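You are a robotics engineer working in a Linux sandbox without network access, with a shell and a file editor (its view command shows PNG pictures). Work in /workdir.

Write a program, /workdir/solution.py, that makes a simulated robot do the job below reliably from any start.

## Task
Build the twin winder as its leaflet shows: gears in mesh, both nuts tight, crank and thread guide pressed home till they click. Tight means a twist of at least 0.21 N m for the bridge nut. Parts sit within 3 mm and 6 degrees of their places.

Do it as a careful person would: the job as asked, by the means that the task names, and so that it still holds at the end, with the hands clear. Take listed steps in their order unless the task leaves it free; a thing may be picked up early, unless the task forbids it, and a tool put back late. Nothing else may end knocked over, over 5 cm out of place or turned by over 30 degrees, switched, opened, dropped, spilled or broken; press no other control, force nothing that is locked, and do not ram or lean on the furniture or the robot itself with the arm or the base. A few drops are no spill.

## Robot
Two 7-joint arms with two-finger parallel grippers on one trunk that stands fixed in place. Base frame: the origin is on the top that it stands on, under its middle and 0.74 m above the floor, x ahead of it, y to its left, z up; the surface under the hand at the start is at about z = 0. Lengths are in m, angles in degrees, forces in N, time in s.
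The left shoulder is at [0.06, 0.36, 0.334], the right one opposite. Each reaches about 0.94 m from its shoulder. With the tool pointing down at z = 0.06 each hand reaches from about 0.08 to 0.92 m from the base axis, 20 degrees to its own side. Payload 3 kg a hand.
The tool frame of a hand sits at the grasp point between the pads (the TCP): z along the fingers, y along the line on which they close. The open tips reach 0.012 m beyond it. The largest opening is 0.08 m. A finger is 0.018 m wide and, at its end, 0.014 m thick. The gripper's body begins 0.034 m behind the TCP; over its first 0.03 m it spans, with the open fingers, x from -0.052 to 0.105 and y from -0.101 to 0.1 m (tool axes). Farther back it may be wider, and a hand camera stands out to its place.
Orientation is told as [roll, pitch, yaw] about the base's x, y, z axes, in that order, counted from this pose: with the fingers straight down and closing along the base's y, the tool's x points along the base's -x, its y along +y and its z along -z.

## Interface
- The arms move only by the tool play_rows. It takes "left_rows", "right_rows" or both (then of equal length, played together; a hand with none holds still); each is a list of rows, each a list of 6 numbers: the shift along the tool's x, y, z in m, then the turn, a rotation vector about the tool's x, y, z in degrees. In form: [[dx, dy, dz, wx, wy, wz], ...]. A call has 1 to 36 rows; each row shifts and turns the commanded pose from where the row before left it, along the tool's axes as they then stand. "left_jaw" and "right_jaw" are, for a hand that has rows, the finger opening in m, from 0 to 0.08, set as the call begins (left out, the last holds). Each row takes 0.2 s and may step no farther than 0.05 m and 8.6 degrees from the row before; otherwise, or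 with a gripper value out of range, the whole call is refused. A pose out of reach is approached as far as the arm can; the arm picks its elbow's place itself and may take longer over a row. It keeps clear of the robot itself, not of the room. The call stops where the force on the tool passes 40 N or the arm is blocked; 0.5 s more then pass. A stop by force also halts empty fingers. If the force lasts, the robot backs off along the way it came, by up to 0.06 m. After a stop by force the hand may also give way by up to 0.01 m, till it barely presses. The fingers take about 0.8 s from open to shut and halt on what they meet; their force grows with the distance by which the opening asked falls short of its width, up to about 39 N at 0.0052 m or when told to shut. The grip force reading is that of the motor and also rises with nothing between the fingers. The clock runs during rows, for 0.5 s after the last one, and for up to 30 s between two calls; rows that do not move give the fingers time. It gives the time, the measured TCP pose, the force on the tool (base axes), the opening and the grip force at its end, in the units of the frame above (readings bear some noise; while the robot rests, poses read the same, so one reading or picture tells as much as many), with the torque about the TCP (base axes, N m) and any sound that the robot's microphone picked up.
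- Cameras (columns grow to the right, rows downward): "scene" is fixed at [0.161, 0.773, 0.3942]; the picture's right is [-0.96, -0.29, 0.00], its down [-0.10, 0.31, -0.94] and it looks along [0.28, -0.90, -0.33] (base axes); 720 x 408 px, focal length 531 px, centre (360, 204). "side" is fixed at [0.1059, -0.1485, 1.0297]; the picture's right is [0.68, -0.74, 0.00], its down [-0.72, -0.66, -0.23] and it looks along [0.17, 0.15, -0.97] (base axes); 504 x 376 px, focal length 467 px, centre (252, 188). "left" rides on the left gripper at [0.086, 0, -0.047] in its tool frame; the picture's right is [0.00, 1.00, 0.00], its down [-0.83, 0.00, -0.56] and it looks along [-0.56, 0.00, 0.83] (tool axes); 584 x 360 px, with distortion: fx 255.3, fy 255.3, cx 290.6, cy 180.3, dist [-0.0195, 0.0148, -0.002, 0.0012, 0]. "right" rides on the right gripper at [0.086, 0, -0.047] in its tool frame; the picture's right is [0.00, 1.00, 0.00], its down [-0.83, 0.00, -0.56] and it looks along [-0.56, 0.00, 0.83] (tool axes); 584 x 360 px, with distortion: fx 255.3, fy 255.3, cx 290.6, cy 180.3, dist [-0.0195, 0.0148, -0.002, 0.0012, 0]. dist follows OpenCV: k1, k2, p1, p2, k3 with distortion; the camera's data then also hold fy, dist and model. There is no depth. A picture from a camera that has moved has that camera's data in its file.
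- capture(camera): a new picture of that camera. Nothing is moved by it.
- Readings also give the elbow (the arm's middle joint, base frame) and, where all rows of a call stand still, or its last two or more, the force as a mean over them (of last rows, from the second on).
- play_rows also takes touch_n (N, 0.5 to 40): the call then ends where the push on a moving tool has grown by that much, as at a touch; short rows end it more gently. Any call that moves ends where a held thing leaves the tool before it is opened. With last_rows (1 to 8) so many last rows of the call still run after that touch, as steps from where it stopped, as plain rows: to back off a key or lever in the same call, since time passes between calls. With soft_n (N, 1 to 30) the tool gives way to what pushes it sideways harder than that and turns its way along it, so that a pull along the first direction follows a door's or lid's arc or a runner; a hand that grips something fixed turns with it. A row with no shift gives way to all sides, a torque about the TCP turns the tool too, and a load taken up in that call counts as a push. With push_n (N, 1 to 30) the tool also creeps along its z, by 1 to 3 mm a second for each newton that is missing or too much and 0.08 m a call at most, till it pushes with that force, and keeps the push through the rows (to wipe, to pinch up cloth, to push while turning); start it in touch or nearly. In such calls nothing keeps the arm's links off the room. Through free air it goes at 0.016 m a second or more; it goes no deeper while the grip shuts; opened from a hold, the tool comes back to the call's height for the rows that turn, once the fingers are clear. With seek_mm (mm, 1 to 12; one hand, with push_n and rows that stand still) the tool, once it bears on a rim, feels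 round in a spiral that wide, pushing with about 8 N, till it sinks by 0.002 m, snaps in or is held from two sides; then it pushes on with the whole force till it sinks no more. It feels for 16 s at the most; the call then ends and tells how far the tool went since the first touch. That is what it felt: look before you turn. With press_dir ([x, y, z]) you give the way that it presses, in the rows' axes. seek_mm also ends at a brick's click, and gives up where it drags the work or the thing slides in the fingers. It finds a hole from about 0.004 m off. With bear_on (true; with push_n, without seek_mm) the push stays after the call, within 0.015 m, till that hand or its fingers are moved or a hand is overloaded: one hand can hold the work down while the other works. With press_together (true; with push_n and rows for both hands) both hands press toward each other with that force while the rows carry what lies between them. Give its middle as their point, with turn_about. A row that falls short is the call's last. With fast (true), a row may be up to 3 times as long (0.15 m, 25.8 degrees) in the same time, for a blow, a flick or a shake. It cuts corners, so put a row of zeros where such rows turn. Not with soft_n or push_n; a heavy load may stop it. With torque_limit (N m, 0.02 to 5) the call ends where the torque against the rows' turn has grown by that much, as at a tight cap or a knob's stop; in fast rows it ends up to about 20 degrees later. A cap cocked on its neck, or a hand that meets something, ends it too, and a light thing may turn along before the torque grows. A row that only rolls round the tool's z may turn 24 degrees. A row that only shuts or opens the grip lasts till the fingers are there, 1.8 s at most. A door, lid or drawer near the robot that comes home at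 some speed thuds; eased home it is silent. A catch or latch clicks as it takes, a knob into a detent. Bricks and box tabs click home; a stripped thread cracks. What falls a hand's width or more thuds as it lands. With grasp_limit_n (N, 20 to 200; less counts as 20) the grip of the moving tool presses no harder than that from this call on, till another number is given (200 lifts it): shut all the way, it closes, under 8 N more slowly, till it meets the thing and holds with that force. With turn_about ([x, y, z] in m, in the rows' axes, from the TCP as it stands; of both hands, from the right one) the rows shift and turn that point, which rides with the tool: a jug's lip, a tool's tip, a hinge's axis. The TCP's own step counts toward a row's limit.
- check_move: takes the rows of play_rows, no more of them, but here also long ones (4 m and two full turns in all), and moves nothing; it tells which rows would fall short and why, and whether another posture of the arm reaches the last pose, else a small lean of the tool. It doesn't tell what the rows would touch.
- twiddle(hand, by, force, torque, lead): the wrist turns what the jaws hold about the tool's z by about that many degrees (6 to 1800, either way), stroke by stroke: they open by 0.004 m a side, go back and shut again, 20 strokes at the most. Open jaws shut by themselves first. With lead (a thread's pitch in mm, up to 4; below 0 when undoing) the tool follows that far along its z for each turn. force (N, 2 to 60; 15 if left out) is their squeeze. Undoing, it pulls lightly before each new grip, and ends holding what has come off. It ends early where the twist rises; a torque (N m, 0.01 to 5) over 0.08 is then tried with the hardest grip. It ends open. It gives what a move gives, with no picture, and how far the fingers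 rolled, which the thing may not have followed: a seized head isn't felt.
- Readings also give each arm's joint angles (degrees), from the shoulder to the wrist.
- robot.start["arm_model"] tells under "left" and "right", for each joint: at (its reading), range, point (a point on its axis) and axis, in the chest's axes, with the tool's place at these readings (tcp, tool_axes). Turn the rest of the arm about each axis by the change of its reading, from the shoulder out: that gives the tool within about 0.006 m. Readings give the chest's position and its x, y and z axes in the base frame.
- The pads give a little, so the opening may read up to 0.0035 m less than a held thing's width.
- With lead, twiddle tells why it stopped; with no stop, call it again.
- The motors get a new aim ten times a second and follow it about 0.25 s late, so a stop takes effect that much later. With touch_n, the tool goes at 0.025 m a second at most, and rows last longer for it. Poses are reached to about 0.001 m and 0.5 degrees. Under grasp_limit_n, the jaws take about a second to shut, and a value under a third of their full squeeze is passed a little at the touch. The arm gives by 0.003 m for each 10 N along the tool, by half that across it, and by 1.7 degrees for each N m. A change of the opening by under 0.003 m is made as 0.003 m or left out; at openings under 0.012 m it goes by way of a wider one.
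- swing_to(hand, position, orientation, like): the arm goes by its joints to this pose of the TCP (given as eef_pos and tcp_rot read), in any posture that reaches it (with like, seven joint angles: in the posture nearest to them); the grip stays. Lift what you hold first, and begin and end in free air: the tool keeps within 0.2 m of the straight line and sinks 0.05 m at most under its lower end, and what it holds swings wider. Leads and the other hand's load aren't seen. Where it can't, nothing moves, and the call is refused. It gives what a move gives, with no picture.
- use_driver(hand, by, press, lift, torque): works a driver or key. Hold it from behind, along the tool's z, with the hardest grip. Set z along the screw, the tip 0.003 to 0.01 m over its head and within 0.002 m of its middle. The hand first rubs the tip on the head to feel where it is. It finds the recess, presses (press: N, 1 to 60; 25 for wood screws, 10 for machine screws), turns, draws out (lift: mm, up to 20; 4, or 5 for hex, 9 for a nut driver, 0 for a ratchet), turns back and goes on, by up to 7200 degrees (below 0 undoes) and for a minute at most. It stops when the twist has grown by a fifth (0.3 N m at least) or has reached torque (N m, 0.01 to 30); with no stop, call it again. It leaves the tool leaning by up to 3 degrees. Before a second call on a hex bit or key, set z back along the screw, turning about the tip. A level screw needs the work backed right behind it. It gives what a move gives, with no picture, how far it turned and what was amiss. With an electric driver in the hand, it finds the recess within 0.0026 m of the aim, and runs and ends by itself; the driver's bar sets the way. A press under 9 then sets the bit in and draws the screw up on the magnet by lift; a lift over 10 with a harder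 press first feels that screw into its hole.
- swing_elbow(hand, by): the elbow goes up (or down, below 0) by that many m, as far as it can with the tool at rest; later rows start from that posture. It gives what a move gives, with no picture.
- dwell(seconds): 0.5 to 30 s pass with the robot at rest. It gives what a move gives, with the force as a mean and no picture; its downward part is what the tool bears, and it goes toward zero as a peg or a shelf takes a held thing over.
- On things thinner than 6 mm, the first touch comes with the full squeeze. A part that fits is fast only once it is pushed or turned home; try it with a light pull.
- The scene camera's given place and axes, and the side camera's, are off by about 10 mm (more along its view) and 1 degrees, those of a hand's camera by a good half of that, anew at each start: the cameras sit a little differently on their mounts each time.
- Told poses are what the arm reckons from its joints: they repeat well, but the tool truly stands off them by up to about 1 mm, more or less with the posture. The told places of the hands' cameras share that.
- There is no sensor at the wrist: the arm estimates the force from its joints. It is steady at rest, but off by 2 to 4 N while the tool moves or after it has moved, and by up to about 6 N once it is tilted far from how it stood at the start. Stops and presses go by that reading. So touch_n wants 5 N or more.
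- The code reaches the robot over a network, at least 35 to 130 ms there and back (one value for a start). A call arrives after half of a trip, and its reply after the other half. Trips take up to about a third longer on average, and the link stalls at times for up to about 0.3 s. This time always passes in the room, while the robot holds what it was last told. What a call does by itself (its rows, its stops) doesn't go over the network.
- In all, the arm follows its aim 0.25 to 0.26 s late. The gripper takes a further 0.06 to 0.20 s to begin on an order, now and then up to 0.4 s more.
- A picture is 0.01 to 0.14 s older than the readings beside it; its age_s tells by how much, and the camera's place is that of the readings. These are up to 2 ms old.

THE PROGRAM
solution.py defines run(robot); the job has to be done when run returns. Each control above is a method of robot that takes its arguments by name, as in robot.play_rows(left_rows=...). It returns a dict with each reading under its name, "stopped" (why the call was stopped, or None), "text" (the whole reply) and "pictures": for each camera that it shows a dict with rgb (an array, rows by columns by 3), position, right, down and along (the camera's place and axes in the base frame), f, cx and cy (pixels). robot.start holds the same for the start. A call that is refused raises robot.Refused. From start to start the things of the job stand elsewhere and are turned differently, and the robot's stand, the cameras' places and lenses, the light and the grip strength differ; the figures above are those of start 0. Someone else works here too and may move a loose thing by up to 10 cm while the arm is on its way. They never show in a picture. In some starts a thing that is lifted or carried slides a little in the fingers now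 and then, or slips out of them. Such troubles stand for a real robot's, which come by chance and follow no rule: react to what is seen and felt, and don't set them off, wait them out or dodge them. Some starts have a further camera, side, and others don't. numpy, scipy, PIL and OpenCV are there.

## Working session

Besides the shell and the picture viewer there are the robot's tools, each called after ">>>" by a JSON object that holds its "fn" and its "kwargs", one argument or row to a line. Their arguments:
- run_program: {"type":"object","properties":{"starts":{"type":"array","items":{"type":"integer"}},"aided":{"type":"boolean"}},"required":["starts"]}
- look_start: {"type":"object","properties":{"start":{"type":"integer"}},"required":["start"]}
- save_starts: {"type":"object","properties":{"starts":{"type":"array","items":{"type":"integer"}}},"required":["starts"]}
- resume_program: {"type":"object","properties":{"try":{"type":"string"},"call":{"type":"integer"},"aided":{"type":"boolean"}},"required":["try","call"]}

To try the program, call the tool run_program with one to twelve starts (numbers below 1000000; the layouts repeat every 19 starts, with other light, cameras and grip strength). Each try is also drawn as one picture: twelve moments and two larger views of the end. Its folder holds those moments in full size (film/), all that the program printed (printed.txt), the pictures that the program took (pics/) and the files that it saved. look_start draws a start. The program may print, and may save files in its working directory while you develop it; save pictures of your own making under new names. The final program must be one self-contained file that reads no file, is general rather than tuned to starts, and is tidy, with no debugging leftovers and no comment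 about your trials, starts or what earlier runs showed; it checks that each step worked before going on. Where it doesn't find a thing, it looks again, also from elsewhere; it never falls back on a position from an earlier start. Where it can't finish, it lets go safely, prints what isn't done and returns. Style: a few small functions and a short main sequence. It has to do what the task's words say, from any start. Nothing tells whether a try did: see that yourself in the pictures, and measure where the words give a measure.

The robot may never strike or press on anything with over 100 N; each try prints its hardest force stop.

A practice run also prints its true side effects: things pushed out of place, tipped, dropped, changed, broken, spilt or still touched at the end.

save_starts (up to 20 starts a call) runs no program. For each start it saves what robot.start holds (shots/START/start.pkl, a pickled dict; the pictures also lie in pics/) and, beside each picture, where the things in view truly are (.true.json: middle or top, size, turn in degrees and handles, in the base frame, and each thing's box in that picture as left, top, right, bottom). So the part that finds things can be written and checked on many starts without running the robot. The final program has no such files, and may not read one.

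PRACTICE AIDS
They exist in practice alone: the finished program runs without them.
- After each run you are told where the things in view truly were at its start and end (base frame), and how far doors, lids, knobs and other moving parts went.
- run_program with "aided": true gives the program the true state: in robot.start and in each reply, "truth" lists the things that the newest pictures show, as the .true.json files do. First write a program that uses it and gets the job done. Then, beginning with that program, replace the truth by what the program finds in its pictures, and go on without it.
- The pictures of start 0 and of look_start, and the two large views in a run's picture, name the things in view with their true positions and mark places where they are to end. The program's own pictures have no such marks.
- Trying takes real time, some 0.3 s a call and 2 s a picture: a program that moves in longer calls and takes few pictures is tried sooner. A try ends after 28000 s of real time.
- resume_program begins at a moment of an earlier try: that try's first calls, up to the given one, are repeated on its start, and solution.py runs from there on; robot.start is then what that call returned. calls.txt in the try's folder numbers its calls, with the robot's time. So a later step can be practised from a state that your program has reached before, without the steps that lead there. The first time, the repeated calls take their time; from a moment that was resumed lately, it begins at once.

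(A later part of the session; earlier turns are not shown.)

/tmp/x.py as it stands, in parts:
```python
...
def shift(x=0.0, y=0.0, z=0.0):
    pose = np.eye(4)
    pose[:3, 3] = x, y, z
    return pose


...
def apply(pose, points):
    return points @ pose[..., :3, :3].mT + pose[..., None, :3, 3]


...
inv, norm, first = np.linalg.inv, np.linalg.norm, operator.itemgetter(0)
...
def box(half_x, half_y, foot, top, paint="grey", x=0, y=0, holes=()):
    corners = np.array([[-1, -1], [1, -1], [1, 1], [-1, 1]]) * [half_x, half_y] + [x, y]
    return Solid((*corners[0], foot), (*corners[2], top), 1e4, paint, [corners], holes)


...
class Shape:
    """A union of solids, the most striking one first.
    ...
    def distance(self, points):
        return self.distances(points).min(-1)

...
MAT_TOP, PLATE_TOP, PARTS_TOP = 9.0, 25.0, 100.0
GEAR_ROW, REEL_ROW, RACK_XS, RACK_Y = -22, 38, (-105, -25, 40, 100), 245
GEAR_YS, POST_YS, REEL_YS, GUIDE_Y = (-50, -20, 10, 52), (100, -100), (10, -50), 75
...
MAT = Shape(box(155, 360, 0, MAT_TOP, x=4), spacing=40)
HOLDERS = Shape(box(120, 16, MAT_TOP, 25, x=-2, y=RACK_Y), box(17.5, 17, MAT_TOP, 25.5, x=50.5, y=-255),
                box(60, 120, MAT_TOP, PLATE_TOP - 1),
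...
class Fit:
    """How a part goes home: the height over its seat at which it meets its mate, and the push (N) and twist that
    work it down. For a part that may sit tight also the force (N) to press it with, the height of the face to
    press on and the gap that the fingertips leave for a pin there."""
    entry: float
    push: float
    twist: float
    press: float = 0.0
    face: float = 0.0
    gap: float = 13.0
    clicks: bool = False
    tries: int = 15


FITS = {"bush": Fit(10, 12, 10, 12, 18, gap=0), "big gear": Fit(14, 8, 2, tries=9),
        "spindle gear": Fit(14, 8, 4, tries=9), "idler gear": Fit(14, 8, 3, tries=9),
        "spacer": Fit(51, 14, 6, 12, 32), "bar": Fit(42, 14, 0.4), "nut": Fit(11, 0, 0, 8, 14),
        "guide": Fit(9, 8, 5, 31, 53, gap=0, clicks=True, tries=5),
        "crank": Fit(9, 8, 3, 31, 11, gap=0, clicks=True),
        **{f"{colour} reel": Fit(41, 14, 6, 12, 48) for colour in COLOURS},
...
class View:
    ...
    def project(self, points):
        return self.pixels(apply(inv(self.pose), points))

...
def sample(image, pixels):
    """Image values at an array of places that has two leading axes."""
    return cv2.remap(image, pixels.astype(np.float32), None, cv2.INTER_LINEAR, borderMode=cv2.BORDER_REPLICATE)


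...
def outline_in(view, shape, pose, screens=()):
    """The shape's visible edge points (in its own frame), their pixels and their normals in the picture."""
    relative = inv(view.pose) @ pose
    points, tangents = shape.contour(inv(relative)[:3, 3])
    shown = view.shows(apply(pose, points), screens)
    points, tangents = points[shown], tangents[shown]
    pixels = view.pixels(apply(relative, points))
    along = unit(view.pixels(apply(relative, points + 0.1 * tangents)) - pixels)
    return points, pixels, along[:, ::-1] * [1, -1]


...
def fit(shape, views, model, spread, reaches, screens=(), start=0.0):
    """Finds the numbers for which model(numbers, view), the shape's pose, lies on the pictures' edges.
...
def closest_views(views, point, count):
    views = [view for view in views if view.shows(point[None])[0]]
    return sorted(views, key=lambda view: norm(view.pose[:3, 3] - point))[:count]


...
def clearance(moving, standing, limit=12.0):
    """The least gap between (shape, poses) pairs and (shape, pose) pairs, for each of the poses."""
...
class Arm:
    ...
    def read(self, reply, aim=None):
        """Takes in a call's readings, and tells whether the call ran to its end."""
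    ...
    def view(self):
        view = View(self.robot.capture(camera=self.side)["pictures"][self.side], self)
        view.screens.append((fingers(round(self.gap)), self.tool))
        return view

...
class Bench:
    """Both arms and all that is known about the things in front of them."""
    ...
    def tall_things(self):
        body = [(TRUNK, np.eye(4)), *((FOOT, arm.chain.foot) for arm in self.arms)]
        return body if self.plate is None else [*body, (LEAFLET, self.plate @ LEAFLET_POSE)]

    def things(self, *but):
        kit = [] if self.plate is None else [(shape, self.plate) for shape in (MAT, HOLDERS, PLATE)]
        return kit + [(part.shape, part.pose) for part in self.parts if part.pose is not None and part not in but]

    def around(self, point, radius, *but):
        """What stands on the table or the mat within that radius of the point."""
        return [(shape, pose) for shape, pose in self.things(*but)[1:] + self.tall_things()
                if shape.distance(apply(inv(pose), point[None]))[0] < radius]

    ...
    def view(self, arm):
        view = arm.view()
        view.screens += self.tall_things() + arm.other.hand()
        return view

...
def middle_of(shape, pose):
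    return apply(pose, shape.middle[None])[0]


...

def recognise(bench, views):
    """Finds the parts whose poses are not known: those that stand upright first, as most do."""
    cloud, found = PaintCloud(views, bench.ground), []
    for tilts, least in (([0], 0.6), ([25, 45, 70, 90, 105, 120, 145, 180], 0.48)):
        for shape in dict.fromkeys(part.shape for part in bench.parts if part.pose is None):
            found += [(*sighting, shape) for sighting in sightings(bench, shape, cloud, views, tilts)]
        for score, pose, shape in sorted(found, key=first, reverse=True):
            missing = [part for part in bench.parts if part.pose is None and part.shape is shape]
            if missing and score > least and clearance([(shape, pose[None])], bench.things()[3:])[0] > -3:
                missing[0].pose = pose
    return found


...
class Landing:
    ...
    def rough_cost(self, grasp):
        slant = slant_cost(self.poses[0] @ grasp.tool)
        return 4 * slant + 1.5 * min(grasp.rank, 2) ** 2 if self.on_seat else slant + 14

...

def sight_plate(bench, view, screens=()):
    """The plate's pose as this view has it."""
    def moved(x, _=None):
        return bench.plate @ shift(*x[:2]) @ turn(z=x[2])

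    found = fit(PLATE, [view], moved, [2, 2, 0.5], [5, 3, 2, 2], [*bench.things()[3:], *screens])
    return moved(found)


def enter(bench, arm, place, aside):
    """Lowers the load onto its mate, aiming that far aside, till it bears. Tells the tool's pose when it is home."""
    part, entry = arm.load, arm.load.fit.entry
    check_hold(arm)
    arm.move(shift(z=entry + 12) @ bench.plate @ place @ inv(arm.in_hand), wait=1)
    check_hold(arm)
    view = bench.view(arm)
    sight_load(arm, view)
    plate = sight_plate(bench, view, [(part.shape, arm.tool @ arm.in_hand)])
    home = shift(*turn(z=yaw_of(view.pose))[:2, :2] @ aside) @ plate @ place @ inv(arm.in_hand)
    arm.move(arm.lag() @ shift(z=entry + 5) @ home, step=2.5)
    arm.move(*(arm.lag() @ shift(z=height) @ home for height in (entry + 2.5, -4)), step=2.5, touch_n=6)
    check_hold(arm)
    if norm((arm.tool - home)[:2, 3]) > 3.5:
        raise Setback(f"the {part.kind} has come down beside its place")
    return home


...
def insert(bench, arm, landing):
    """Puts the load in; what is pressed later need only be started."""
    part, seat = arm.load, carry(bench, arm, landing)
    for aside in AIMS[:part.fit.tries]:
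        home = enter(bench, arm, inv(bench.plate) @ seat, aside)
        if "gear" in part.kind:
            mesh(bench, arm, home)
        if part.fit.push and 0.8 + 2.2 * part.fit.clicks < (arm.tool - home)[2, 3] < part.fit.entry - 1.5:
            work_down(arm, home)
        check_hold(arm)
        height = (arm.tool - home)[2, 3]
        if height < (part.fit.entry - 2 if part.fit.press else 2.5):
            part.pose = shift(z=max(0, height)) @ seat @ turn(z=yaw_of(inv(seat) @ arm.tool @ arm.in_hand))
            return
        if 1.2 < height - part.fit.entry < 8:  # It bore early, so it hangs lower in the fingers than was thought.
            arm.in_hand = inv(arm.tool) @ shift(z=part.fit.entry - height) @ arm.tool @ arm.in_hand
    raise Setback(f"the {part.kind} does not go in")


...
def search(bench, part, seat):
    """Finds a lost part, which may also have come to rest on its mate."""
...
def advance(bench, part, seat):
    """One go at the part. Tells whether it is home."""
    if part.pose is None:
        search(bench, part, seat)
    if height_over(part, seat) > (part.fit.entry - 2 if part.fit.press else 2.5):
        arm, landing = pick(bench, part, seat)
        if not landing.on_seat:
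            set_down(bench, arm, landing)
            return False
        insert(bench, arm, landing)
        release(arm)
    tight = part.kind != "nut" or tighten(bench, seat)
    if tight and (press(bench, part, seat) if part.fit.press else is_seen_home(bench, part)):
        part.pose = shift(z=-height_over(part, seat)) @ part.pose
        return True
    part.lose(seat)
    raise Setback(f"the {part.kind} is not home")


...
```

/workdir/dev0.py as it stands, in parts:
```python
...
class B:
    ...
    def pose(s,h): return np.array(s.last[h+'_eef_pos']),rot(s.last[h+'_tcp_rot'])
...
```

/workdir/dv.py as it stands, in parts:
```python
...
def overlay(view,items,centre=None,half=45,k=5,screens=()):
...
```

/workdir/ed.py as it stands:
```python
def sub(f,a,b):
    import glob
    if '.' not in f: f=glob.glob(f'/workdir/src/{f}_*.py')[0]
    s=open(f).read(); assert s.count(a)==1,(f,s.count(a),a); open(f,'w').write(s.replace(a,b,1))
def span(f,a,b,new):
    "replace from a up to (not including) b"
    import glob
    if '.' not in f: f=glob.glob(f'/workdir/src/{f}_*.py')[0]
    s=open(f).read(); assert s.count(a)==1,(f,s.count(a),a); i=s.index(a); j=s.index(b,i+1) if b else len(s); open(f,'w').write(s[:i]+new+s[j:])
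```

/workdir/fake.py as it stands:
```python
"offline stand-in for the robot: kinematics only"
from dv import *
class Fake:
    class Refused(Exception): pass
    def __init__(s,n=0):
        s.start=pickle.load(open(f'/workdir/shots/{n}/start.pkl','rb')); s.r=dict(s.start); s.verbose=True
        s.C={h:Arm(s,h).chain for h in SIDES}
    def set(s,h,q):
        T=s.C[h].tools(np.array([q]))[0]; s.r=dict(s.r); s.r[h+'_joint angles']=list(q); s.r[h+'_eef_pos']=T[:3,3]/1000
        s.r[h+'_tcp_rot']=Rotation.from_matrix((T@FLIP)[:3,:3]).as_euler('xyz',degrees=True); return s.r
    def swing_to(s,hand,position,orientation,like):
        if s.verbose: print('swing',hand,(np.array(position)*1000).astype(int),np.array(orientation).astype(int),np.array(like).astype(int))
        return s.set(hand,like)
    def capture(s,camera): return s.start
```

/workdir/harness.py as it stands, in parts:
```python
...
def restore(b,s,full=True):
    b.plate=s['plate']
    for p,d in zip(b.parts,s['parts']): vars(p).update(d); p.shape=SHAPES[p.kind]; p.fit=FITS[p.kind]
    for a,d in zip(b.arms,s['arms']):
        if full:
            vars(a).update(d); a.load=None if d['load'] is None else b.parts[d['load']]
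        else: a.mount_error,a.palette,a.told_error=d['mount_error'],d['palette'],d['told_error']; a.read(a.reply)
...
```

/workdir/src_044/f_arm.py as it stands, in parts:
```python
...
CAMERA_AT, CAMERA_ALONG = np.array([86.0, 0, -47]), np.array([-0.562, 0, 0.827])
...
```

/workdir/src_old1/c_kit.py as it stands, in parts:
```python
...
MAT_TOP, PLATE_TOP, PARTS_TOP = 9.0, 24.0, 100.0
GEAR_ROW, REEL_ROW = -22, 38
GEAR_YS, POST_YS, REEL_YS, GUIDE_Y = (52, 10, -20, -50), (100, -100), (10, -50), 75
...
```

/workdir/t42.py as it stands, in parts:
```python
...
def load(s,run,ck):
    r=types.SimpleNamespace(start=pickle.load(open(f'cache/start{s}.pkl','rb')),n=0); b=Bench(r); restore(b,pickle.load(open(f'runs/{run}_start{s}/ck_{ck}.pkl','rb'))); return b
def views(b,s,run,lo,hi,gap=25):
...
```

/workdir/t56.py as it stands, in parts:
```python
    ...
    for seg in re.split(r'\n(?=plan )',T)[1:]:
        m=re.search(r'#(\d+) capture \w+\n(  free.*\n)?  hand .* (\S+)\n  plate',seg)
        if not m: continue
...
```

View /workdir/v/a.png

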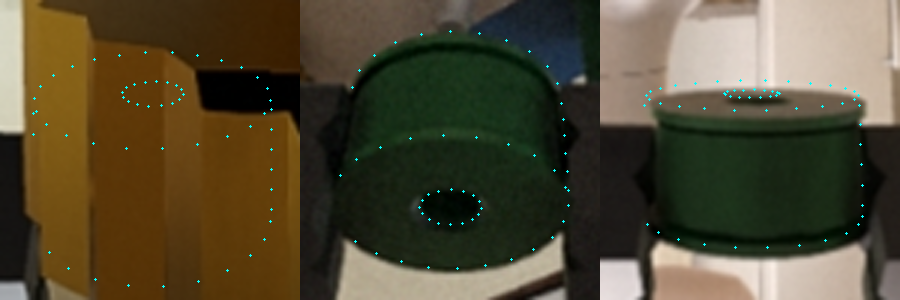

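```bash
cd /workdir && python3 - <<'E'
import re
def seg(s,kind,i=0):
    T=open(f'runs/048_start{s}/log.txt').read()
    return [m[1] for m in re.finditer(r'(.*?)== CHECKPOINT (\d+) ([\w ]+)',T,re.S) if m[3]==kind][i]
for l in seg(73,'guide').split('\n'):
    if not re.search('capture|swing|free|plate|want',l): print(l[:170])
print('=======')
for i in (0,1):
  for l in seg(79,'nut',i).split('\n'):
    if re.search("plan|locate|SETB|found|touch_n': 9}|height|hand",l): print(l[:150])
E
grep -h -B2 -A1 -E 'passed 40|over 40|force on' runs/048_start{73,75,77}/log.txt | cut -c1-230 | head -30
```

```text
plan guide [ 461. -406.   12.] 80 air 0 4.5 right slant 2 82 at [-8.  2. 18.] 24 [ -10   -9    4  156    1   35 -175]
    #436 t1157.8 w2442 play_ r {'right_jaw': 0.024} [ 445.5 -403.5   60.1] F [-1.9, -1.2, 2.4] gap 23.7 
  locate 0.71 [-0.58 -1.34 -0.27] [-1.9   0.55  0.  ]
    #438 t1160.7 w2446 play_ r {'touch_n': 9} [ 443.3 -404.2   22.6] F [-1.0, -1.8, -0.1] gap 23.7 | STOP 8: touch
    #439 t1162.1 w2452 play_ r {'right_jaw': 0.0} [ 443.3 -404.2   22.5] F [-0.9, -1.8, -0.1] gap 8.7 
    #440 t1164.3 w2456 play_ r  [ 442.8 -403.9  174.7] F [-0.2, -2.5, 0.2] gap 8.7 
  hand [ 0.36  0.58  0.   -0.    1.8   0.65] 0.38
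    posture differs [-22.  -0.  -4. 140.  29.  72. -38.] [-41.5, -0.1, 15.3, 139.9, 29.4, 71.5, -38.4]
    #448 t1176.2 w2473 play_ l {'left_jaw': 0.028} [332.   50.7 231.4] F [0.6, 3.1, 2.1] gap 27.6 
  locate 0.61 [ 0.47 -4.21  0.55] [-0.84  1.25 -0.  ]
    #450 t1178.9 w2477 play_ l {'touch_n': 9} [306.   20.6 221.6] F [1.5, 3.5, 2.9] gap 27.6 
    #451 t1180.5 w2479 play_ l {'left_jaw': 0.0} [306.2  20.6 221.3] F [2.1, 3.4, 3.0] gap 17.1 
    #452 t1181.6 w2480 play_ r {'right_jaw': 0.017} [289.8   0.4 215. ] F [0.4, -2.2, 0.2] gap 16.8 
    #453 t1183.0 w2482 play_ r  [327.7 -36.7 230. ] F [1.0, -1.9, 0.3] gap 16.8 
    #458 t1195.3 w2502 play_ l  [328.4   5.6  84.6] F [0.0, 0.1, -0.1] gap 17.1 
  hand [-0.31  0.52 -0.   -0.02 -0.34  0.  ] 0.18
    #460 t1196.7 w2505 play_ l  [328.6   4.7  78.4] F [-0.5, -1.4, 0.2] gap 17.1 
    #461 t1198.6 w2509 play_ l {'touch_n': 6} [327.8   4.9  70.9] F [-0.1, -0.2, -0.5] gap 17.1 | STOP 6: touch
  height 6.9
    #462 t1202.4 w2530 play_ l {'push_n': 7} [328.3   4.7  70.8] F [0.1, -0.5, 6.5] gap 17.1 
  height 6.8
    #463 t1206.2 w2552 play_ l {'push_n': 8} [328.3   4.4  70.8] F [-0.3, 0.1, 9.4] gap 17.1 
  height 6.8
    #464 t1207.6 w2558 play_ l {'left_jaw': 0.025} [328.5   4.2  70.6] F [0.0, 0.4, 0.0] gap 25.2 
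    #465 t1209.4 w2559 play_ l  [329.2   5.  170.5] F [0.3, 0.2, 0.3] gap 25.2 
    #467 t1214.8 w2563 play_ l {'left_jaw': 0.0} [327.7   5.8 102.2] F [0.2, 1.3, -1.8] gap 0.0 
    #468 t1221.5 w2568 play_ l {'touch_n': 31} [328.    5.8  63. ] F [-0.4, 0.6, 0.1] gap 0.0 
  pressed -18.0 
    #469 t1222.3 w2569 play_ l  [327.9   5.8  69.4] F [-0.1, 0.4, -1.5] gap 0.0 
    #470 t1223.9 w2570 play_ l {'touch_n': 38} [327.6   5.4  62.5] F [0.8, -0.2, -0.9] gap 0.0 
  pressed -18.5 
    #471 t1224.7 w2571 play_ l  [327.8   5.8  68.9] F [-0.5, 0.7, -1.0] gap 0.0 
    #472 t1226.5 w2572 play_ l  [327.9   5.9 174.4] F [-0.8, -0.1, -0.4] gap 0.0 
SETBACK the guide is not home
on mate 0.1 [-0.39  0.08  0.01] 6
found guide [ 446.07  -34.93   14.48 -109.8    18.9   123.84] 0.6977384135298872
plan guide [446. -35.  14.] 83 air 0 6.9 left slant 6 89 at [-8.  0. 18.] 17 [ 45  14   0 123   3  48  23]
    #487 t1264.2 w2618 play_ l {'left_jaw': 0.017} [434.1 -30.9  62.1] F [0.8, 0.1, 0.5] gap 17.1 
  locate 0.73 [-0.73 -0.67  0.63] [ 0.16 -0.39 -0.  ]
    #489 t1266.8 w2621 play_ l {'touch_n': 9} [429.4 -30.1  25. ] F [-1.0, 0.4, -0.8] gap 17.1 
    #490 t1268.2 w2627 play_ l {'left_jaw': 0.0} [429.7 -30.2  25.3] F [-1.4, -0.4, -0.5] gap 8.4 
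    #491 t1270.5 w2631 play_ l  [430.1 -29.9 175.5] F [1.1, -0.3, -1.1] gap 8.4 
  hand [ 0.09 -0.07  0.    0.   -0.55  0.03] 0.63
    #498 t1280.6 w2647 play_ r {'right_jaw': 0.028} [322.5 -52.8 238.1] F [2.6, -2.0, -0.1] gap 27.6 
  locate 0.54 [-1.31  0.46 -0.95] [-0.24 -0.33  0.  ]
    #500 t1283.2 w2650 play_ r {'touch_n': 9} [299.5 -25.7 221.5] F [3.7, -2.3, 1.0] gap 27.6 
    #501 t1284.6 w2653 play_ r {'right_jaw': 0.0} [299.8 -25.8 221.5] F [3.5, -2.5, 1.5] gap 17.4 
    #502 t1286.1 w2655 play_ l {'left_jaw': 0.017} [290.2  -0.4 215.1] F [0.8, 1.8, 2.6] gap 17.4 
    #503 t1287.5 w2657 play_ l  [321.8  39.2 237.2] F [0.1, 1.7, 2.3] gap 17.4 
    #507 t1299.0 w2677 play_ r  [328.3   6.   83.2] F [0.1, -1.8, 0.9] gap 17.4 
  hand [-1.5  -0.28 -0.01  0.05 -0.29 -0.  ] 0.35
    #509 t1300.5 w2680 play_ r  [327.3   6.   76.3] F [-2.8, 0.8, 0.4] gap 17.4 
    #510 t1302.0 w2685 play_ r {'touch_n': 6} [327.2   5.2  70.8] F [-3.0, -0.8, 1.3] gap 17.4 | STOP 5: touch
  height 8.8
    #511 t1303.2 w2689 play_ r  [326.7   5.3  83.2] F [-0.4, -0.9, -1.6] gap 17.4 
  hand [-0.02 -0.15 -0.    0.05  0.1   0.01] 0.42
    #513 t1304.6 w2692 play_ r  [327.3   5.9  76. ] F [-1.3, -0.2, 1.6] gap 17.4 
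    #514 t1307.1 w2701 play_ r {'touch_n': 6} [327.6   6.9  62. ] F [-0.1, -2.0, 3.1] gap 17.4 | STOP 9: touch
  height -0.0
    #515 t1308.6 w2705 play_ r {'right_jaw': 0.025} [327.6   6.8  62. ] F [-0.1, -2.1, 2.7] gap 25.5 
    #516 t1310.4 w2707 play_ r  [326.6   6.6 174.6] F [-1.4, -2.0, -0.2] gap 25.5 
    #518 t1314.5 w2711 play_ r {'right_jaw': 0.0} [327.5   6.   95. ] F [-2.1, -2.4, -2.0] gap 0.0 
    #519 t1319.0 w2725 play_ r {'touch_n': 31} [327.8   6.6  82.2] F [-1.8, 0.4, 4.2] gap 0.0 heard: snap | | STOP 19: touch
  pressed 1.2 snap
    #520 t1320.6 w2729 play_ r  [326.8   6.  174.7] F [-1.9, -2.5, 1.9] gap 0.0 

=======
plan nut [ 472. -214.    9.] 0 seat 0 1.2 left slant 0 0 at [-0.  0. 16.] 43 [54 37  0 87  0 54 25]
  locate 0.44 [-0.03  0.55 -0.01] [-0.  0.  0.]
SETBACK the nut is not where it was
found nut [ 443.89 -125.77    9.02    0.      0.      0.01] 0.8493017567769863
plan nut [ 444. -126.    9.] 0 seat 0 1.2 left slant 7 7 at [-0.  0. 16.] 43 [ 51  19   0 118   0  33  -6]
  locate 0.8 [ 0.32 -0.26  0.02] [-0.  0.  0.]
    #317 t596.8 w1013 play_ l {'touch_n': 9} [ 444.6 -125.1   32.1] F [1.7, 1.0, 2.6] gap 43.5 STOP 8: touch
SETBACK the fingers did not get round the nut
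found nut [ 443.89 -125.79    8.93    0.      0.      0.01] 0.8360823069994221
plan nut [ 444. -126.    9.] 0 seat 0 1.4 left slant 0 0 at [-0.  0. 19.] 43 [  46   23    5  111   -2   45 -184]
  locate 0.8 [-0.31 -0.17  0.03] [ 0.  0. -0.]
    #335 t626.3 w1041 play_ l {'touch_n': 9} [ 443.9 -125.5   30.7] F [-0.5, 0.2, 3.3] gap 43.5 STOP 9: touch
SETBACK the fingers did not get round the nut
found nut [ 443.85 -125.99    8.96    0.      0.      0.02] 0.8272783308093419
plan nut [ 444. -126.    9.] 0 seat 0 1.4 right slant 0 0 at [-0.  0. 19.] 43 [ 31  -1   0 146   0  34 -91]
  locate 0.34 [-0.25  0.17 -0.  ] [ 0.  0. -0.]
SETBACK the nut is not where it was
found nut [ 443.75 -126.13    8.87    0.      0.      0.01] 0.6741741147895032
plan nut [ 444. -126.    9.] 0 seat 0 1.2 right slant 0 0 at [-0.  0. 19.] 43 [ 34  -1  -3 146   0  34  83]
  locate 0.74 [ 0.4  -0.07 -0.02] [0. 0. 0.]
    #374 t698.4 w1101 play_ r {'touch_n': 9} [ 444.  -126.    31.4] F [0.6, 0.9, 2.9] gap 43.7 STOP 9: touch
SETBACK the fingers did not get round the nut
found nut [ 443.96 -126.16    8.93    0.      0.      0.  ] 0.6700834309188507
plan nut [ 444. -126.    9.] 0 seat 0 2.0 right slant 0 0 at [-0.  0. 19.] 43 [ 31  -1   0 146   0  34 -41]
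  locate 0.67 [0.02 0.98 0.  ] [ 0. -0. -0.]
    #392 t733.8 w1130 play_ r {'touch_n': 9} [ 444.3 -124.6   28.5] F [1.0, -0.2, 4.4] gap 43.7 
  hand [-0.68  0.38 -0.   -0.02  0.08 -0.  ] 0.72
  height 7.3
plan nut [ 360. -234.    9.] 0 seat 0 1.3 left slant 0 0 at [-0.  0. 16.] 43 [63 30  0 99  0 50 -5]
  locate 0.83 [0.4  0.24 0.  ] [-0. -0.  0.]
    #430 t976.4 w1747 play_ l {'touch_n': 9} [ 361.2 -234.5   24.3] F [0.0, -0.2, 0.2] gap 43.5 
  hand [ 0.06  0.47  0.   -0.01  0.66  0.01] 0.75
  height 11.6
  hand [-0.39 -0.05  0.   -0.01  0.73  0.01] 0.72
  height 10.8
  hand [-0.19 -0.21  0.   -0.    0.5   0.  ] 0.67
  height 7.6
  want [268.68 -16.81  38.5 ]
    #193 t375.7 w783 play_ r  [269.  -17.   53.1] F [-0.1, -0.5, 3.0] gap 14.7 
    #194 t377.8 w788 play_ r {'touch_n': 6} [268.2 -16.7  39.3] F [-0.1, -1.4, 0.9] gap 14.7 | STOP 8: the force on the tool passed its limit at 40 N (the readings are from after the stop)
  height 0.8
--
    #381 t868.5 w1615 twidd l {'by': 480, 'force': 40, 'lead': 1.25, 'torque': 0.26} [267.4  30.2  83.9] F [-1.2, -0.4, 0.9] gap 44.4 | fingers rolled: 480.0 | strokes: 4 -179.3
    #382 t869.8 w1616 play_ l {'touch_n': 9, 'left_jaw': 0.042} [266.9  29.4  85.6] F [-0.4, -0.7, 0.5] gap 41.4 
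    #383 t885.6 w1676 twidd l {'by': 480, 'force': 40, 'lead': 1.25, 'torque': 0.26} [267.8  32.2  85.4] F [0.3, 3.1, 3.3] gap 28.2 | stopped: the force on the tool passed its limit at 45 N (the readings are from after the stop)| 
    #384 t887.8 w1680 play_ l {'left_jaw': 0.038} [267.2  30.7  82.6] F [-0.8, 0.3, 0.7] gap 38.1 
--
    #519 t1374.1 w2899 swing l  [ 378.  -169.7  175.2] F [-1.6, -0.6, -1.6] gap 37.5 
    #520 t1376.2 w2900 play_ l {'left_jaw': 0.013} [ 377.7 -169.9   98.7] F [-1.2, 0.3, -0.7] gap 12.6 
    #521 t1379.8 w2908 play_ l {'touch_n': 12} [ 378.  -170.1   84.6] F [-2.2, 0.0, 0.9] gap 12.6 | STOP 15: the force on the tool passed its limit at 40 N (the readings are from after the stop)
  pressed -0.4 
--
    posture differs [ 53.  -2.  -0. 147.   0.  34.  23.] [37.5, -1.9, 15.6, 147.6, 0.9, 34.3, 22.2]
    #482 t1229.2 w2592 play_ l {'left_jaw': 0.0} [328.1   4.7  96.1] F [1.0, 2.5, 3.0] gap 0.0 
    #483 t1233.4 w2604 play_ l {'touch_n': 31} [328.    4.1  81.8] F [0.4, 0.9, 0.7] gap 0.0 heard: snap | | STOP 19: the force on the tool passed its limit at 49 N (the readings are from after the stop)
  pressed 0.8 snap
```

```bash
cd /workdir && export OMP_NUM_THREADS=1 OPENBLAS_NUM_THREADS=1 && sed -n 1,45p src/f_arm.py && cat > t57.py <<'E'
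from t42 import *
T=open('runs/048_start79/log.txt').read(); ck=int(re.search(r'CHECKPOINT (\d+) bar',T)[1]); b=load(79,'048',ck)
cam=shift(*CAMERA_AT); cam[:3,:3]=np.c_[[0,1,0],np.cross(CAMERA_ALONG,[0,1,0]),CAMERA_ALONG]
ims=[]
for n in (316,334,373,391):
    v=views(b,79,'048',n-1,n-1,43)[0]; tool=v.told@inv(cam); tool[2,3]=31
    print(n,apply(inv(tool),apply(b.plate,np.array([[38,-50,66.],[-6,-114,65],[99,-74.5,19],[104,-74.5,19]]))).round().tolist())
    ims.append(overlay(v,b.things()[1:],k=1))
cv2.imwrite('v/a.png',np.vstack([np.hstack(ims[:2]),np.hstack(ims[2:])])[...,::-1])
E
python3 t57.py
```

```text
# ---------------------------------------------------------------- the robot's body

SIDES = ("left", "right")
CAMERA_AT, CAMERA_ALONG = np.array([86.0, 0, -47]), np.array([-0.562, 0, 0.827])
PALM = Shape(box(23, 102, -57, -34), box(31, 104, -122, -56), box(12, 19, -74, -39, x=-41),
             box(5, 15, -82, -42.5, x=95), box(12, 15, -80, -48, x=95), box(19.5, 15, -74, -57, x=95),
             box(30, 7, -102, -62, x=55), rod(47, -290, -100), box(45, 45, -165, -110, x=-22, y=22), spacing=14)
# The trunk and an arm's foot, with the margins that the robot keeps from them.
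TRUNK = Shape(rod(52, 0, 80), box(102, 32, 76, 108, x=-25), rod(36, 80, 800), box(70, 20, 100, 800, x=-70), spacing=20)
FOOT = Shape(rod(102, 0, 162), box(80, 102, 0, 120, x=-80), rod(85, 162, 260), spacing=20)


@functools.cache
def fingers(opening):
    return Shape(*(box(half_x, (outer - inner) / 2, foot, top, y=side * (opening + inner + outer) / 2)
                   for side in (-1, 1) for half_x, inner, outer, foot, top in
                   ((9, 0, 14.5, -6.5, 12), (10, 8, 20, -15, -6.5), (10.5, 12, 27, -36, -15))), spacing=5)


def hand_at(tool, opening):
    return [(PALM, tool), (fingers(round(opening)), tool)]


def clearance(moving, standing, limit=12.0):
    """The least gap between (shape, poses) pairs and (shape, pose) pairs, for each of the poses."""
    least = np.full(len(moving[0][1]), limit)
    for shape, poses in moving:
        inverses = inv(poses)
        for other, pose in standing:
            small, large = (shape, other) if shape.size < other.size else (other, shape)
            ways = inv(pose) @ poses if shape.size < other.size else inverses @ pose
            apart = large.distance(apply(ways, small.middle[None]))[:, 0] - small.size
            near = np.flatnonzero((least > -3) & (apart < limit))
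            if len(near):
                points = (np.float32(ways[near, :3]).reshape(-1, 4) @ small.points).reshape(len(near), 3, -1)
                x, y, z = (abs(points[:, i] - float(large.middle[i])) < float(large.half[i]) + limit for i in range(3))
                index, at = np.nonzero(x & y & z)
                np.minimum.at(least, near[index], large.distance(points[index, :, at]))
    return least


class Chain:
    """One arm's kinematics, with balls for its links. Joint angles come in batches."""
Traceback (most recent call last):
  File "/workdir/t57.py", line 6, in <module>
    v=views(b,79,'048',n-1,n-1,43)[0]; tool=v.told@inv(cam); tool[2,3]=31
      ~~~~~~~~~~~~~~~~~~~~~~~~~~~~^^^
IndexError: list index out of range
```

View /workdir/v/a.png

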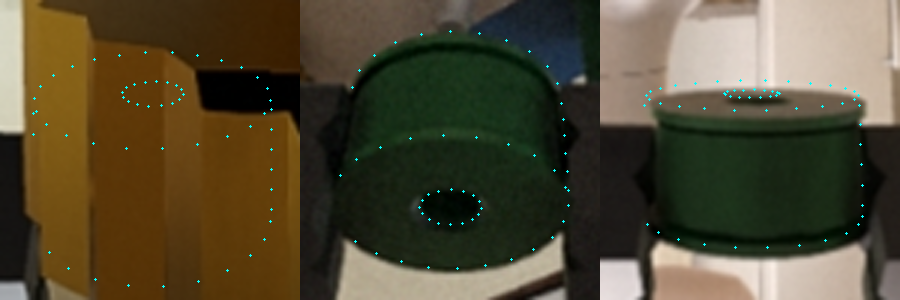

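```bash
cd /workdir && rm v/a.png; python3 -c "
import cv2,numpy as np
I=[cv2.resize(cv2.imread(f'runs/048_start79/m{n}.jpg'),(584,360),interpolation=cv2.INTER_AREA) for n in (316,334,373,391)]
cv2.imwrite('v/a.png',np.vstack([np.hstack(I[:2]),np.hstack(I[2:])]))"
```

```text
(no output)
```

View /workdir/v/a.png

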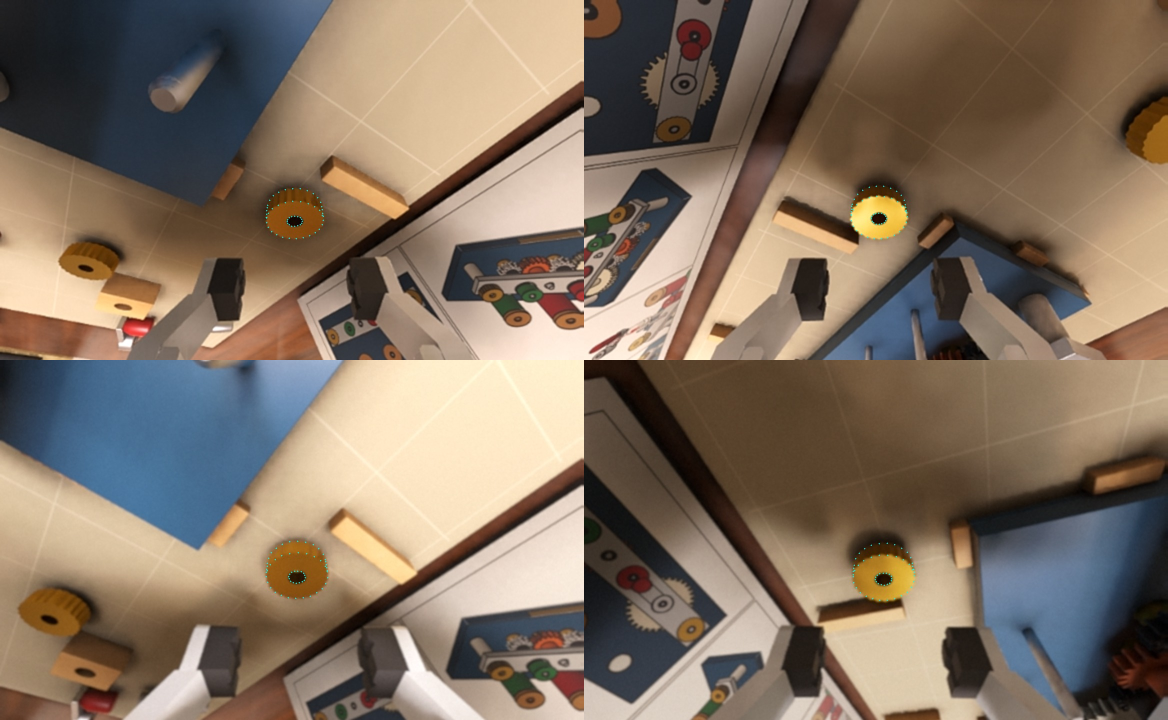

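```bash
cd /workdir && export OMP_NUM_THREADS=1 OPENBLAS_NUM_THREADS=1 && rm v/a.png; ls runs/048_start79/pics | grep png | tr '\n' ' ' | cut -c900-1500; cat > t57.py <<'E'
from t42 import *
T=open('runs/048_start79/log.txt').read(); ck=int(re.search(r'CHECKPOINT (\d+) bar',T)[1]); b=load(79,'048',ck)
cam=shift(*CAMERA_AT); cam[:3,:3]=np.c_[[0,1,0],np.cross(CAMERA_ALONG,[0,1,0]),CAMERA_ALONG]
caps=[int(x) for x in re.findall(r'#(\d+) capture',T)]
fs=sorted(int(f.split('/')[-1].split('_')[0]) for f in glob.glob('runs/048_start79/pics/*.png')); fs=[f for f in fs if f]
ims=[]
for n in (316,334,373,391):
    k=fs[caps.index(n)]
    v=views(b,79,'048',k,k,43)[0]; tool=v.told@inv(cam); tool[2,3]=31
    print(n,apply(inv(tool),apply(b.plate,np.array([[38,-50,66.],[-6,-114,65],[99,-74.5,19],[124,-74.5,19]]))).round().tolist())
    ims.append(overlay(v,b.things()[1:3],np.array([444,-115,15]),110,3)[100:-130])
cv2.imwrite('v/a.png',np.vstack([np.hstack(ims[:2]),np.hstack(ims[2:])])[...,::-1])
E
python3 t57.py
```

```text
.png 243_right.png 245_right.png 247_right.png 249_right.png 252_right.png 254_right.png 256_right.png 262_right.png 268_right.png 275_left.png 277_left.png 284_left.png 295_left.png 297_left.png 303_left.png 314_left.png 316_left.png 322_left.png 329_left.png 334_left.png 336_left.png 338_left.png 341_left.png 344_left.png 346_left.png 348_left.png 350_left.png 352_left.png 354_left.png 356_left.png 360_left.png 363_left.png 365_left.png 367_left.png 369_left.png 371_left.png 373_left.png 375_left.png 379_left.png 381_left.png 383_left.png 386_left.png 388_left.png 390_left.png 396_right.png 3
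316 [[72.0, -22.0, -45.0], [43.0, -94.0, -40.0], [25.0, 16.0, 9.0], [11.0, 37.0, 10.0]]
334 [[-83.0, 28.0, -35.0], [-52.0, 100.0, -34.0], [-30.0, -10.0, 12.0], [-16.0, -32.0, 12.0]]
373 [[85.0, -18.0, -35.0], [62.0, -92.0, -34.0], [28.0, 15.0, 12.0], [12.0, 34.0, 12.0]]
391 [[-35.0, 78.0, -35.0], [39.0, 101.0, -34.0], [-29.0, 12.0, 12.0], [-36.0, -12.0, 12.0]]
```

View /workdir/v/a.png

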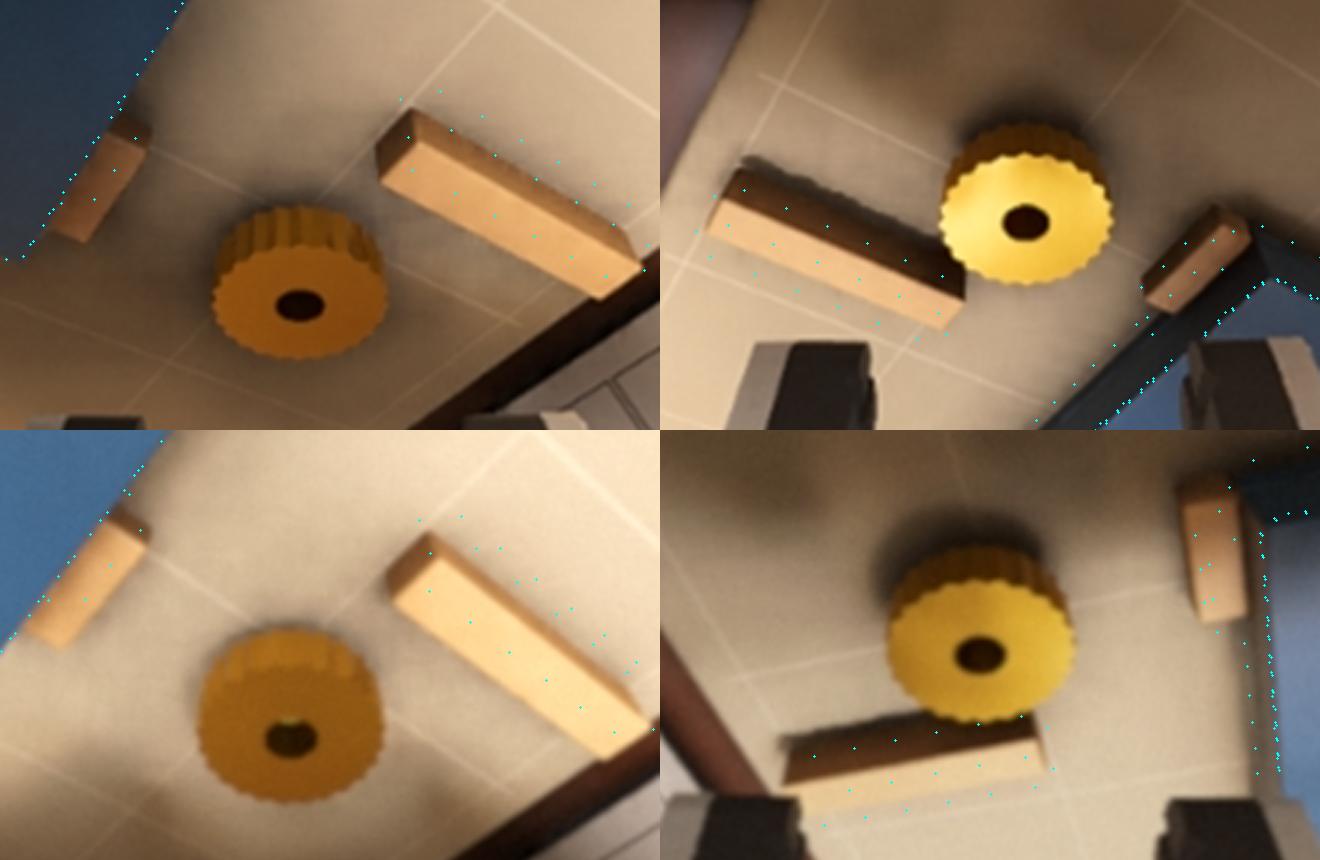

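```bash
cd /workdir && export OMP_NUM_THREADS=1 OPENBLAS_NUM_THREADS=1 && rm v/a.png; cat > t58.py <<'E'
from t42 import *
T=open('runs/048_start79/log.txt').read(); ck=int(re.search(r'CHECKPOINT (\d+) bar',T)[1]); b=load(79,'048',ck)
V=views(b,79,'048',310,480,43)
def score(p,W):
    sh=Shape(box((p[1]-p[0])/2,(p[3]-p[2])/2,9,p[4],x=(p[0]+p[1])/2,y=(p[2]+p[3])/2),spacing=2); s=[]
    for v in W:
        _,px,n=outline_in(v,sh,b.plate,[(Shape(box(60,120,9,25),spacing=100),b.plate)])
        if len(px): s.append(np.sqrt(norm(sample(v.log,(px+.7*n)[None])-sample(v.log,(px-.7*n)[None]),axis=-1)[0]))
    return np.concatenate(s).mean()
V0=views(b,79,'048',1,90,80)
for p,VV in (([101,149,-79,-71,19],V),([61,68,-113,-90,19],V),([-10,10,-128,-121,19],V),([61,68,90,113,19],V0)):
    p=np.array(p,float); W=closest_views(VV,apply(b.plate,np.array([[p[:2].mean(),p[2:4].mean(),20]]))[0],14); best=score(p,W)
    for st in (2,1,1,.5):
        for i in range(5):
            for d in (-st,st):
                q=p.copy(); q[i]+=d; s=score(q,W)
                if s>best: best,p=s,q
    print(p,round(best,2))
def top(VV,z):
    g=np.mgrid[170:-120:-.7,300:-300:-.7].transpose(1,2,0); P3=apply(b.plate,np.dstack([g,np.full(g.shape[:2],z)]).reshape(-1,3)); S=[]
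    for v in VV:
        px=v.project(P3); ok=((px>0)&(px<v.size)).all(1); im=sample(v.rgb,px.reshape(*g.shape)).astype(np.float32); im[~ok.reshape(g.shape[:2])]=np.nan; S.append(im)
    im=np.nan_to_num(np.nanmedian(S,0)).astype(np.uint8)
    for lo,hi in zip(HOLDERS.low,HOLDERS.high): cv2.rectangle(im,(int((300-lo[1])/.7),int((170-lo[0])/.7)),(int((300-hi[1])/.7),int((170-hi[0])/.7)),(0,255,255),1)
    return im
cv2.imwrite('v/a.png',top(V0[1:9]+V0[18:26],18)[...,::-1])
E
python3 t58.py 2>&1 | grep -v -i warn
```

```text
[100.5 150.  -79.5 -70.   19. ] 0.44
[  62.    68.5 -117.5  -94.5   17.5] 0.4
[ -11.5   12.  -128.5 -121.5   16.5] 0.5
[ 62.5  66.5  94.5 115.   20. ] 0.39
```

View /workdir/v/a.png

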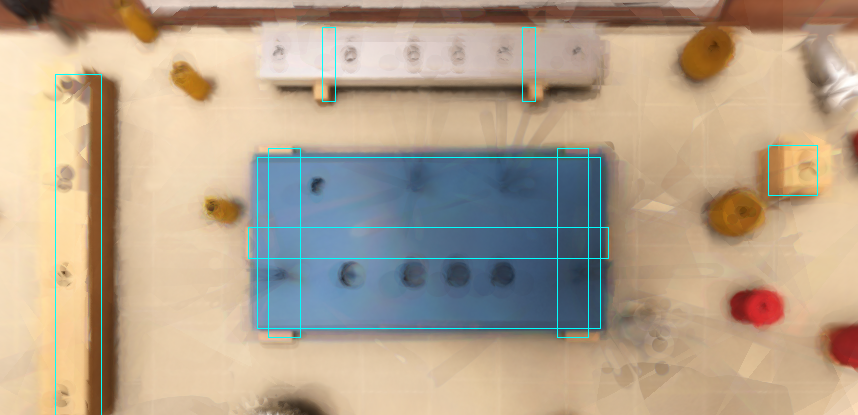

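```bash
cd /workdir && export OMP_NUM_THREADS=1 OPENBLAS_NUM_THREADS=1 && rm v/a.png; cat > t59.py <<'E'
from t42 import *
def B(p): return Shape(box((p[1]-p[0])/2,(p[3]-p[2])/2,p[5],p[4],x=(p[0]+p[1])/2,y=(p[2]+p[3])/2),spacing=3)
def score(p,W):
    sh=B(p); s=[]
    for v in W:
        _,px,n=outline_in(v,sh,b.plate)
        if len(px): s.append(np.sqrt(norm(sample(v.log,(px+.7*n)[None])-sample(v.log,(px-.7*n)[None]),axis=-1)[0]))
    return np.concatenate(s).mean()
ims=[]
for s in (79,71,78):
  T=open(f'runs/048_start{s}/log.txt').read(); ck=int(re.search(r'CHECKPOINT (\d+) bar',T)[1]); b=load(s,'048',ck)
  V=views(b,s,'048',1,90,80)
  for p in ([-122,118,229,261,25,9],[-120,120,234,266,25,9],[33,68,-272,-238,25.5,9],[-151,159,-360,360,9,0]):
    p=np.array(p,float); c=apply(b.plate,np.array([[p[:2].mean(),p[2:4].mean(),20]]))[0]; W=closest_views(V,c,12 if p[5] else 30); best=score(p,W); p0=p
    for st in (3,2,1,1,.5):
        for i in range(5):
            for d in (-st,st):
                q=p.copy(); q[i]+=d; sc=score(q,W)
                if sc>best: best,p=sc,q
    print(s,p,round(best,2))
    if s==78 and p0[0] in(-122,33): ims+=[overlay(v,[(B(p0),b.plate)],c,50,3) for v in W[:2]]
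cv2.imwrite('v/a.png',np.hstack(ims)[...,::-1])
E
python3 t59.py 2>&1 | grep -v -i warn
```

```text
79 [-124.  118.  229.  261.   25.    9.] 0.5
79 [-124.  118.  229.  261.   25.    9.] 0.5
79 [  32.5   68.5 -271.  -239.    25.     9. ] 0.47
79 [-150.   160.  -360.5  360.     9.5    0. ] 0.65
71 [-123.   118.5  229.   261.    25.5    9. ] 0.55
71 [-123.   118.5  229.   261.    25.5    9. ] 0.54
71 [  32.    67.5 -270.5 -239.    25.     9. ] 0.51
71 [-150.  160. -360.  360.    9.    0.] 0.71
78 [-122.5  119.   229.   261.    25.     9. ] 0.54
78 [-122.5  119.   229.   261.    25.     9. ] 0.54
78 [  32.    67.  -271.  -239.    24.5    9. ] 0.49
78 [-149.5  159.5 -359.5  359.5    9.5    0. ] 0.7
```

View /workdir/v/a.png

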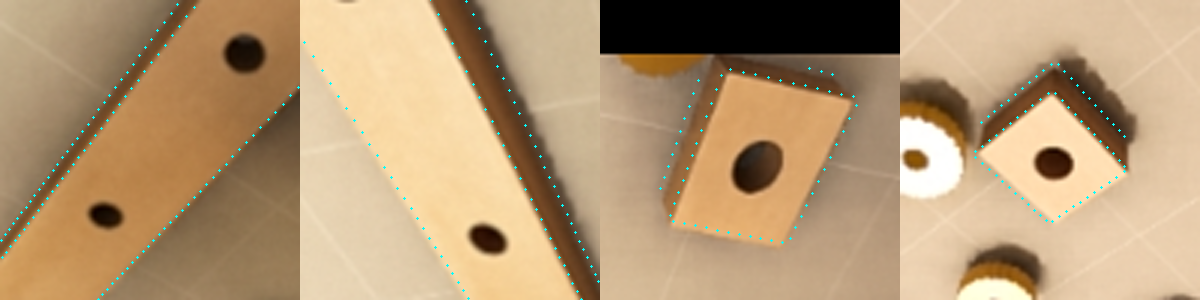

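```bash
cd /workdir && export OMP_NUM_THREADS=1 OPENBLAS_NUM_THREADS=1 && rm v/a.png; rm -rf src_048; cp -r src src_048; grep -n 'RACK_XS' src/*.py; cat > e61.py <<'E'
from ed import *
span('c','HOLDERS = ','TABLE = ','''HOLDERS = Shape(box(121, 16, MAT_TOP, 25, x=-2.5, y=245), box(18, 16.5, MAT_TOP, 25, x=50, y=-255),
                box(60, 120, MAT_TOP, PLATE_TOP - 1), *(box(25.5, 5, MAT_TOP, 19, x=125, y=y) for y in (-75, 75)),
                *(box(68.5, 12, MAT_TOP, 17.5, y=y) for y in (-105, 105)), box(12, 128.5, MAT_TOP, 17.5), spacing=8)
''')
sub('c','GEAR_ROW, REEL_ROW, RACK_XS, RACK_Y = -22, 38, (-105, -25, 40, 100), 245','GEAR_ROW, REEL_ROW = -22, 38')
sub('c','''    tries: int = 15

''','''    tries: int = 15

    @property
    def started(self):
        """The height under which the part may be let go. What is pressed later need not be home by then."""
        return self.entry - (4 if self.push else 2) if self.press else 2.5

''')
sub('l','height < (part.fit.entry - 2 if part.fit.press else 2.5)','height < part.fit.started')
sub('m','> (part.fit.entry - 2 if part.fit.press else 2.5)','> part.fit.started')
sub('l','"""Puts the load in; what is pressed later need only be started."""','"""Puts the load on its mate, aiming a little aside after each miss."""')
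sub('l','def sight_plate(bench, view, screens=()):','def sight_plate(bench, view, screens):')
sub('l','[*bench.things()[3:], *screens])','screens)')
sub('l','''    view = bench.view(arm)
    sight_load''','''    view = bench.view(arm)
    view.screens += bench.things()[3:]
    sight_load''')
sub('j','return 4 * slant + 1.5','return slant * max(4, 2.5 * slant) + 1.5')
sub('i','''            if missing and score > least and clearance([(shape, pose[None])], bench.things()[3:])[0] > -3:
''','''            if missing and score > least and is_vacant(bench, shape, pose):
''')
sub('i','''def recognise(''','''def is_vacant(bench, shape, pose):
    return clearance([(shape, pose[None])], bench.things()[3:])[0] > -3 and not bench.around(middle_of(shape, pose), 0)


def recognise(''')
E
PYTHONPATH=. python3 e61.py; ./mk /tmp/x.py; grep -n -A12 'def distance' src/b_shape.py; python3 - <<'E'
from t42 import *
w=[]
for f in glob.glob('cache/survey*.pkl'):
    s=int(re.search(r'(\d+)',f)[1])
    try:
        r=types.SimpleNamespace(start=pickle.load(open(f'cache/start{s}.pkl','rb')),n=0); b=Bench(r); restore(b,pickle.load(open(f,'rb')),False)
    except Exception as e: print(s,e); continue
    for p in b.parts:
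        if p.pose is None: print('none',s,p.kind); continue
        m=middle_of(p.shape,p.pose); w.append((round(float(min(sh.distance(apply(inv(q),m[None]))[0] for sh,q in b.things(p)[1:]+b.tall_things())),1),s,p.kind))
print(sorted(w)[:12])
E
```

```text
src/c_kit.py:6:GEAR_ROW, REEL_ROW, RACK_XS, RACK_Y = -22, 38, (-105, -25, 40, 100), 245
1693 lines; over 120 columns: 0
94:    def distance(self, points):
95-        return self.distances(points).min(-1)
96-
97:    def distances(self, points):
98-        x, y, z = (abs(points[..., i, None] - self.centre[:, i]) for i in range(3))
99-        half_x, half_y, half_z = (self.high - self.centre).T
100-        side, cap = np.maximum(np.maximum(x - half_x, y - half_y), np.sqrt(x * x + y * y) - self.radius), z - half_z
101-        return np.where((side > 0) & (cap > 0), np.sqrt(side * side + cap * cap), np.maximum(side, cap))
102-
103-    def hides(self, points, eye, skin=0.25):
104-        """Which points the eye cannot see for this shape."""
105-        rays = (eye - points + 1e-7)[:, None]
106-        ends = (self.low + skin - points[:, None]) / rays, (self.high - skin - points[:, None]) / rays
107-        offset, flat = points[:, None, :2] - self.centre[:, :2], rays[..., :2]
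108-        square = (flat ** 2).sum(-1)
109-        nearest = -(offset * flat).sum(-1) / square
none 5 big gear
[(7.6, 5, 'bush'), (7.7, 43, 'bush'), (7.7, 62, 'bush'), (7.8, 24, 'bush'), (11.6, 26, 'bush'), (11.6, 64, 'bush'), (11.9, 45, 'bush'), (13.6, 70, 'guide'), (13.7, 32, 'guide'), (14.5, 49, 'bush'), (14.6, 11, 'bush'), (14.6, 30, 'bush')]
```

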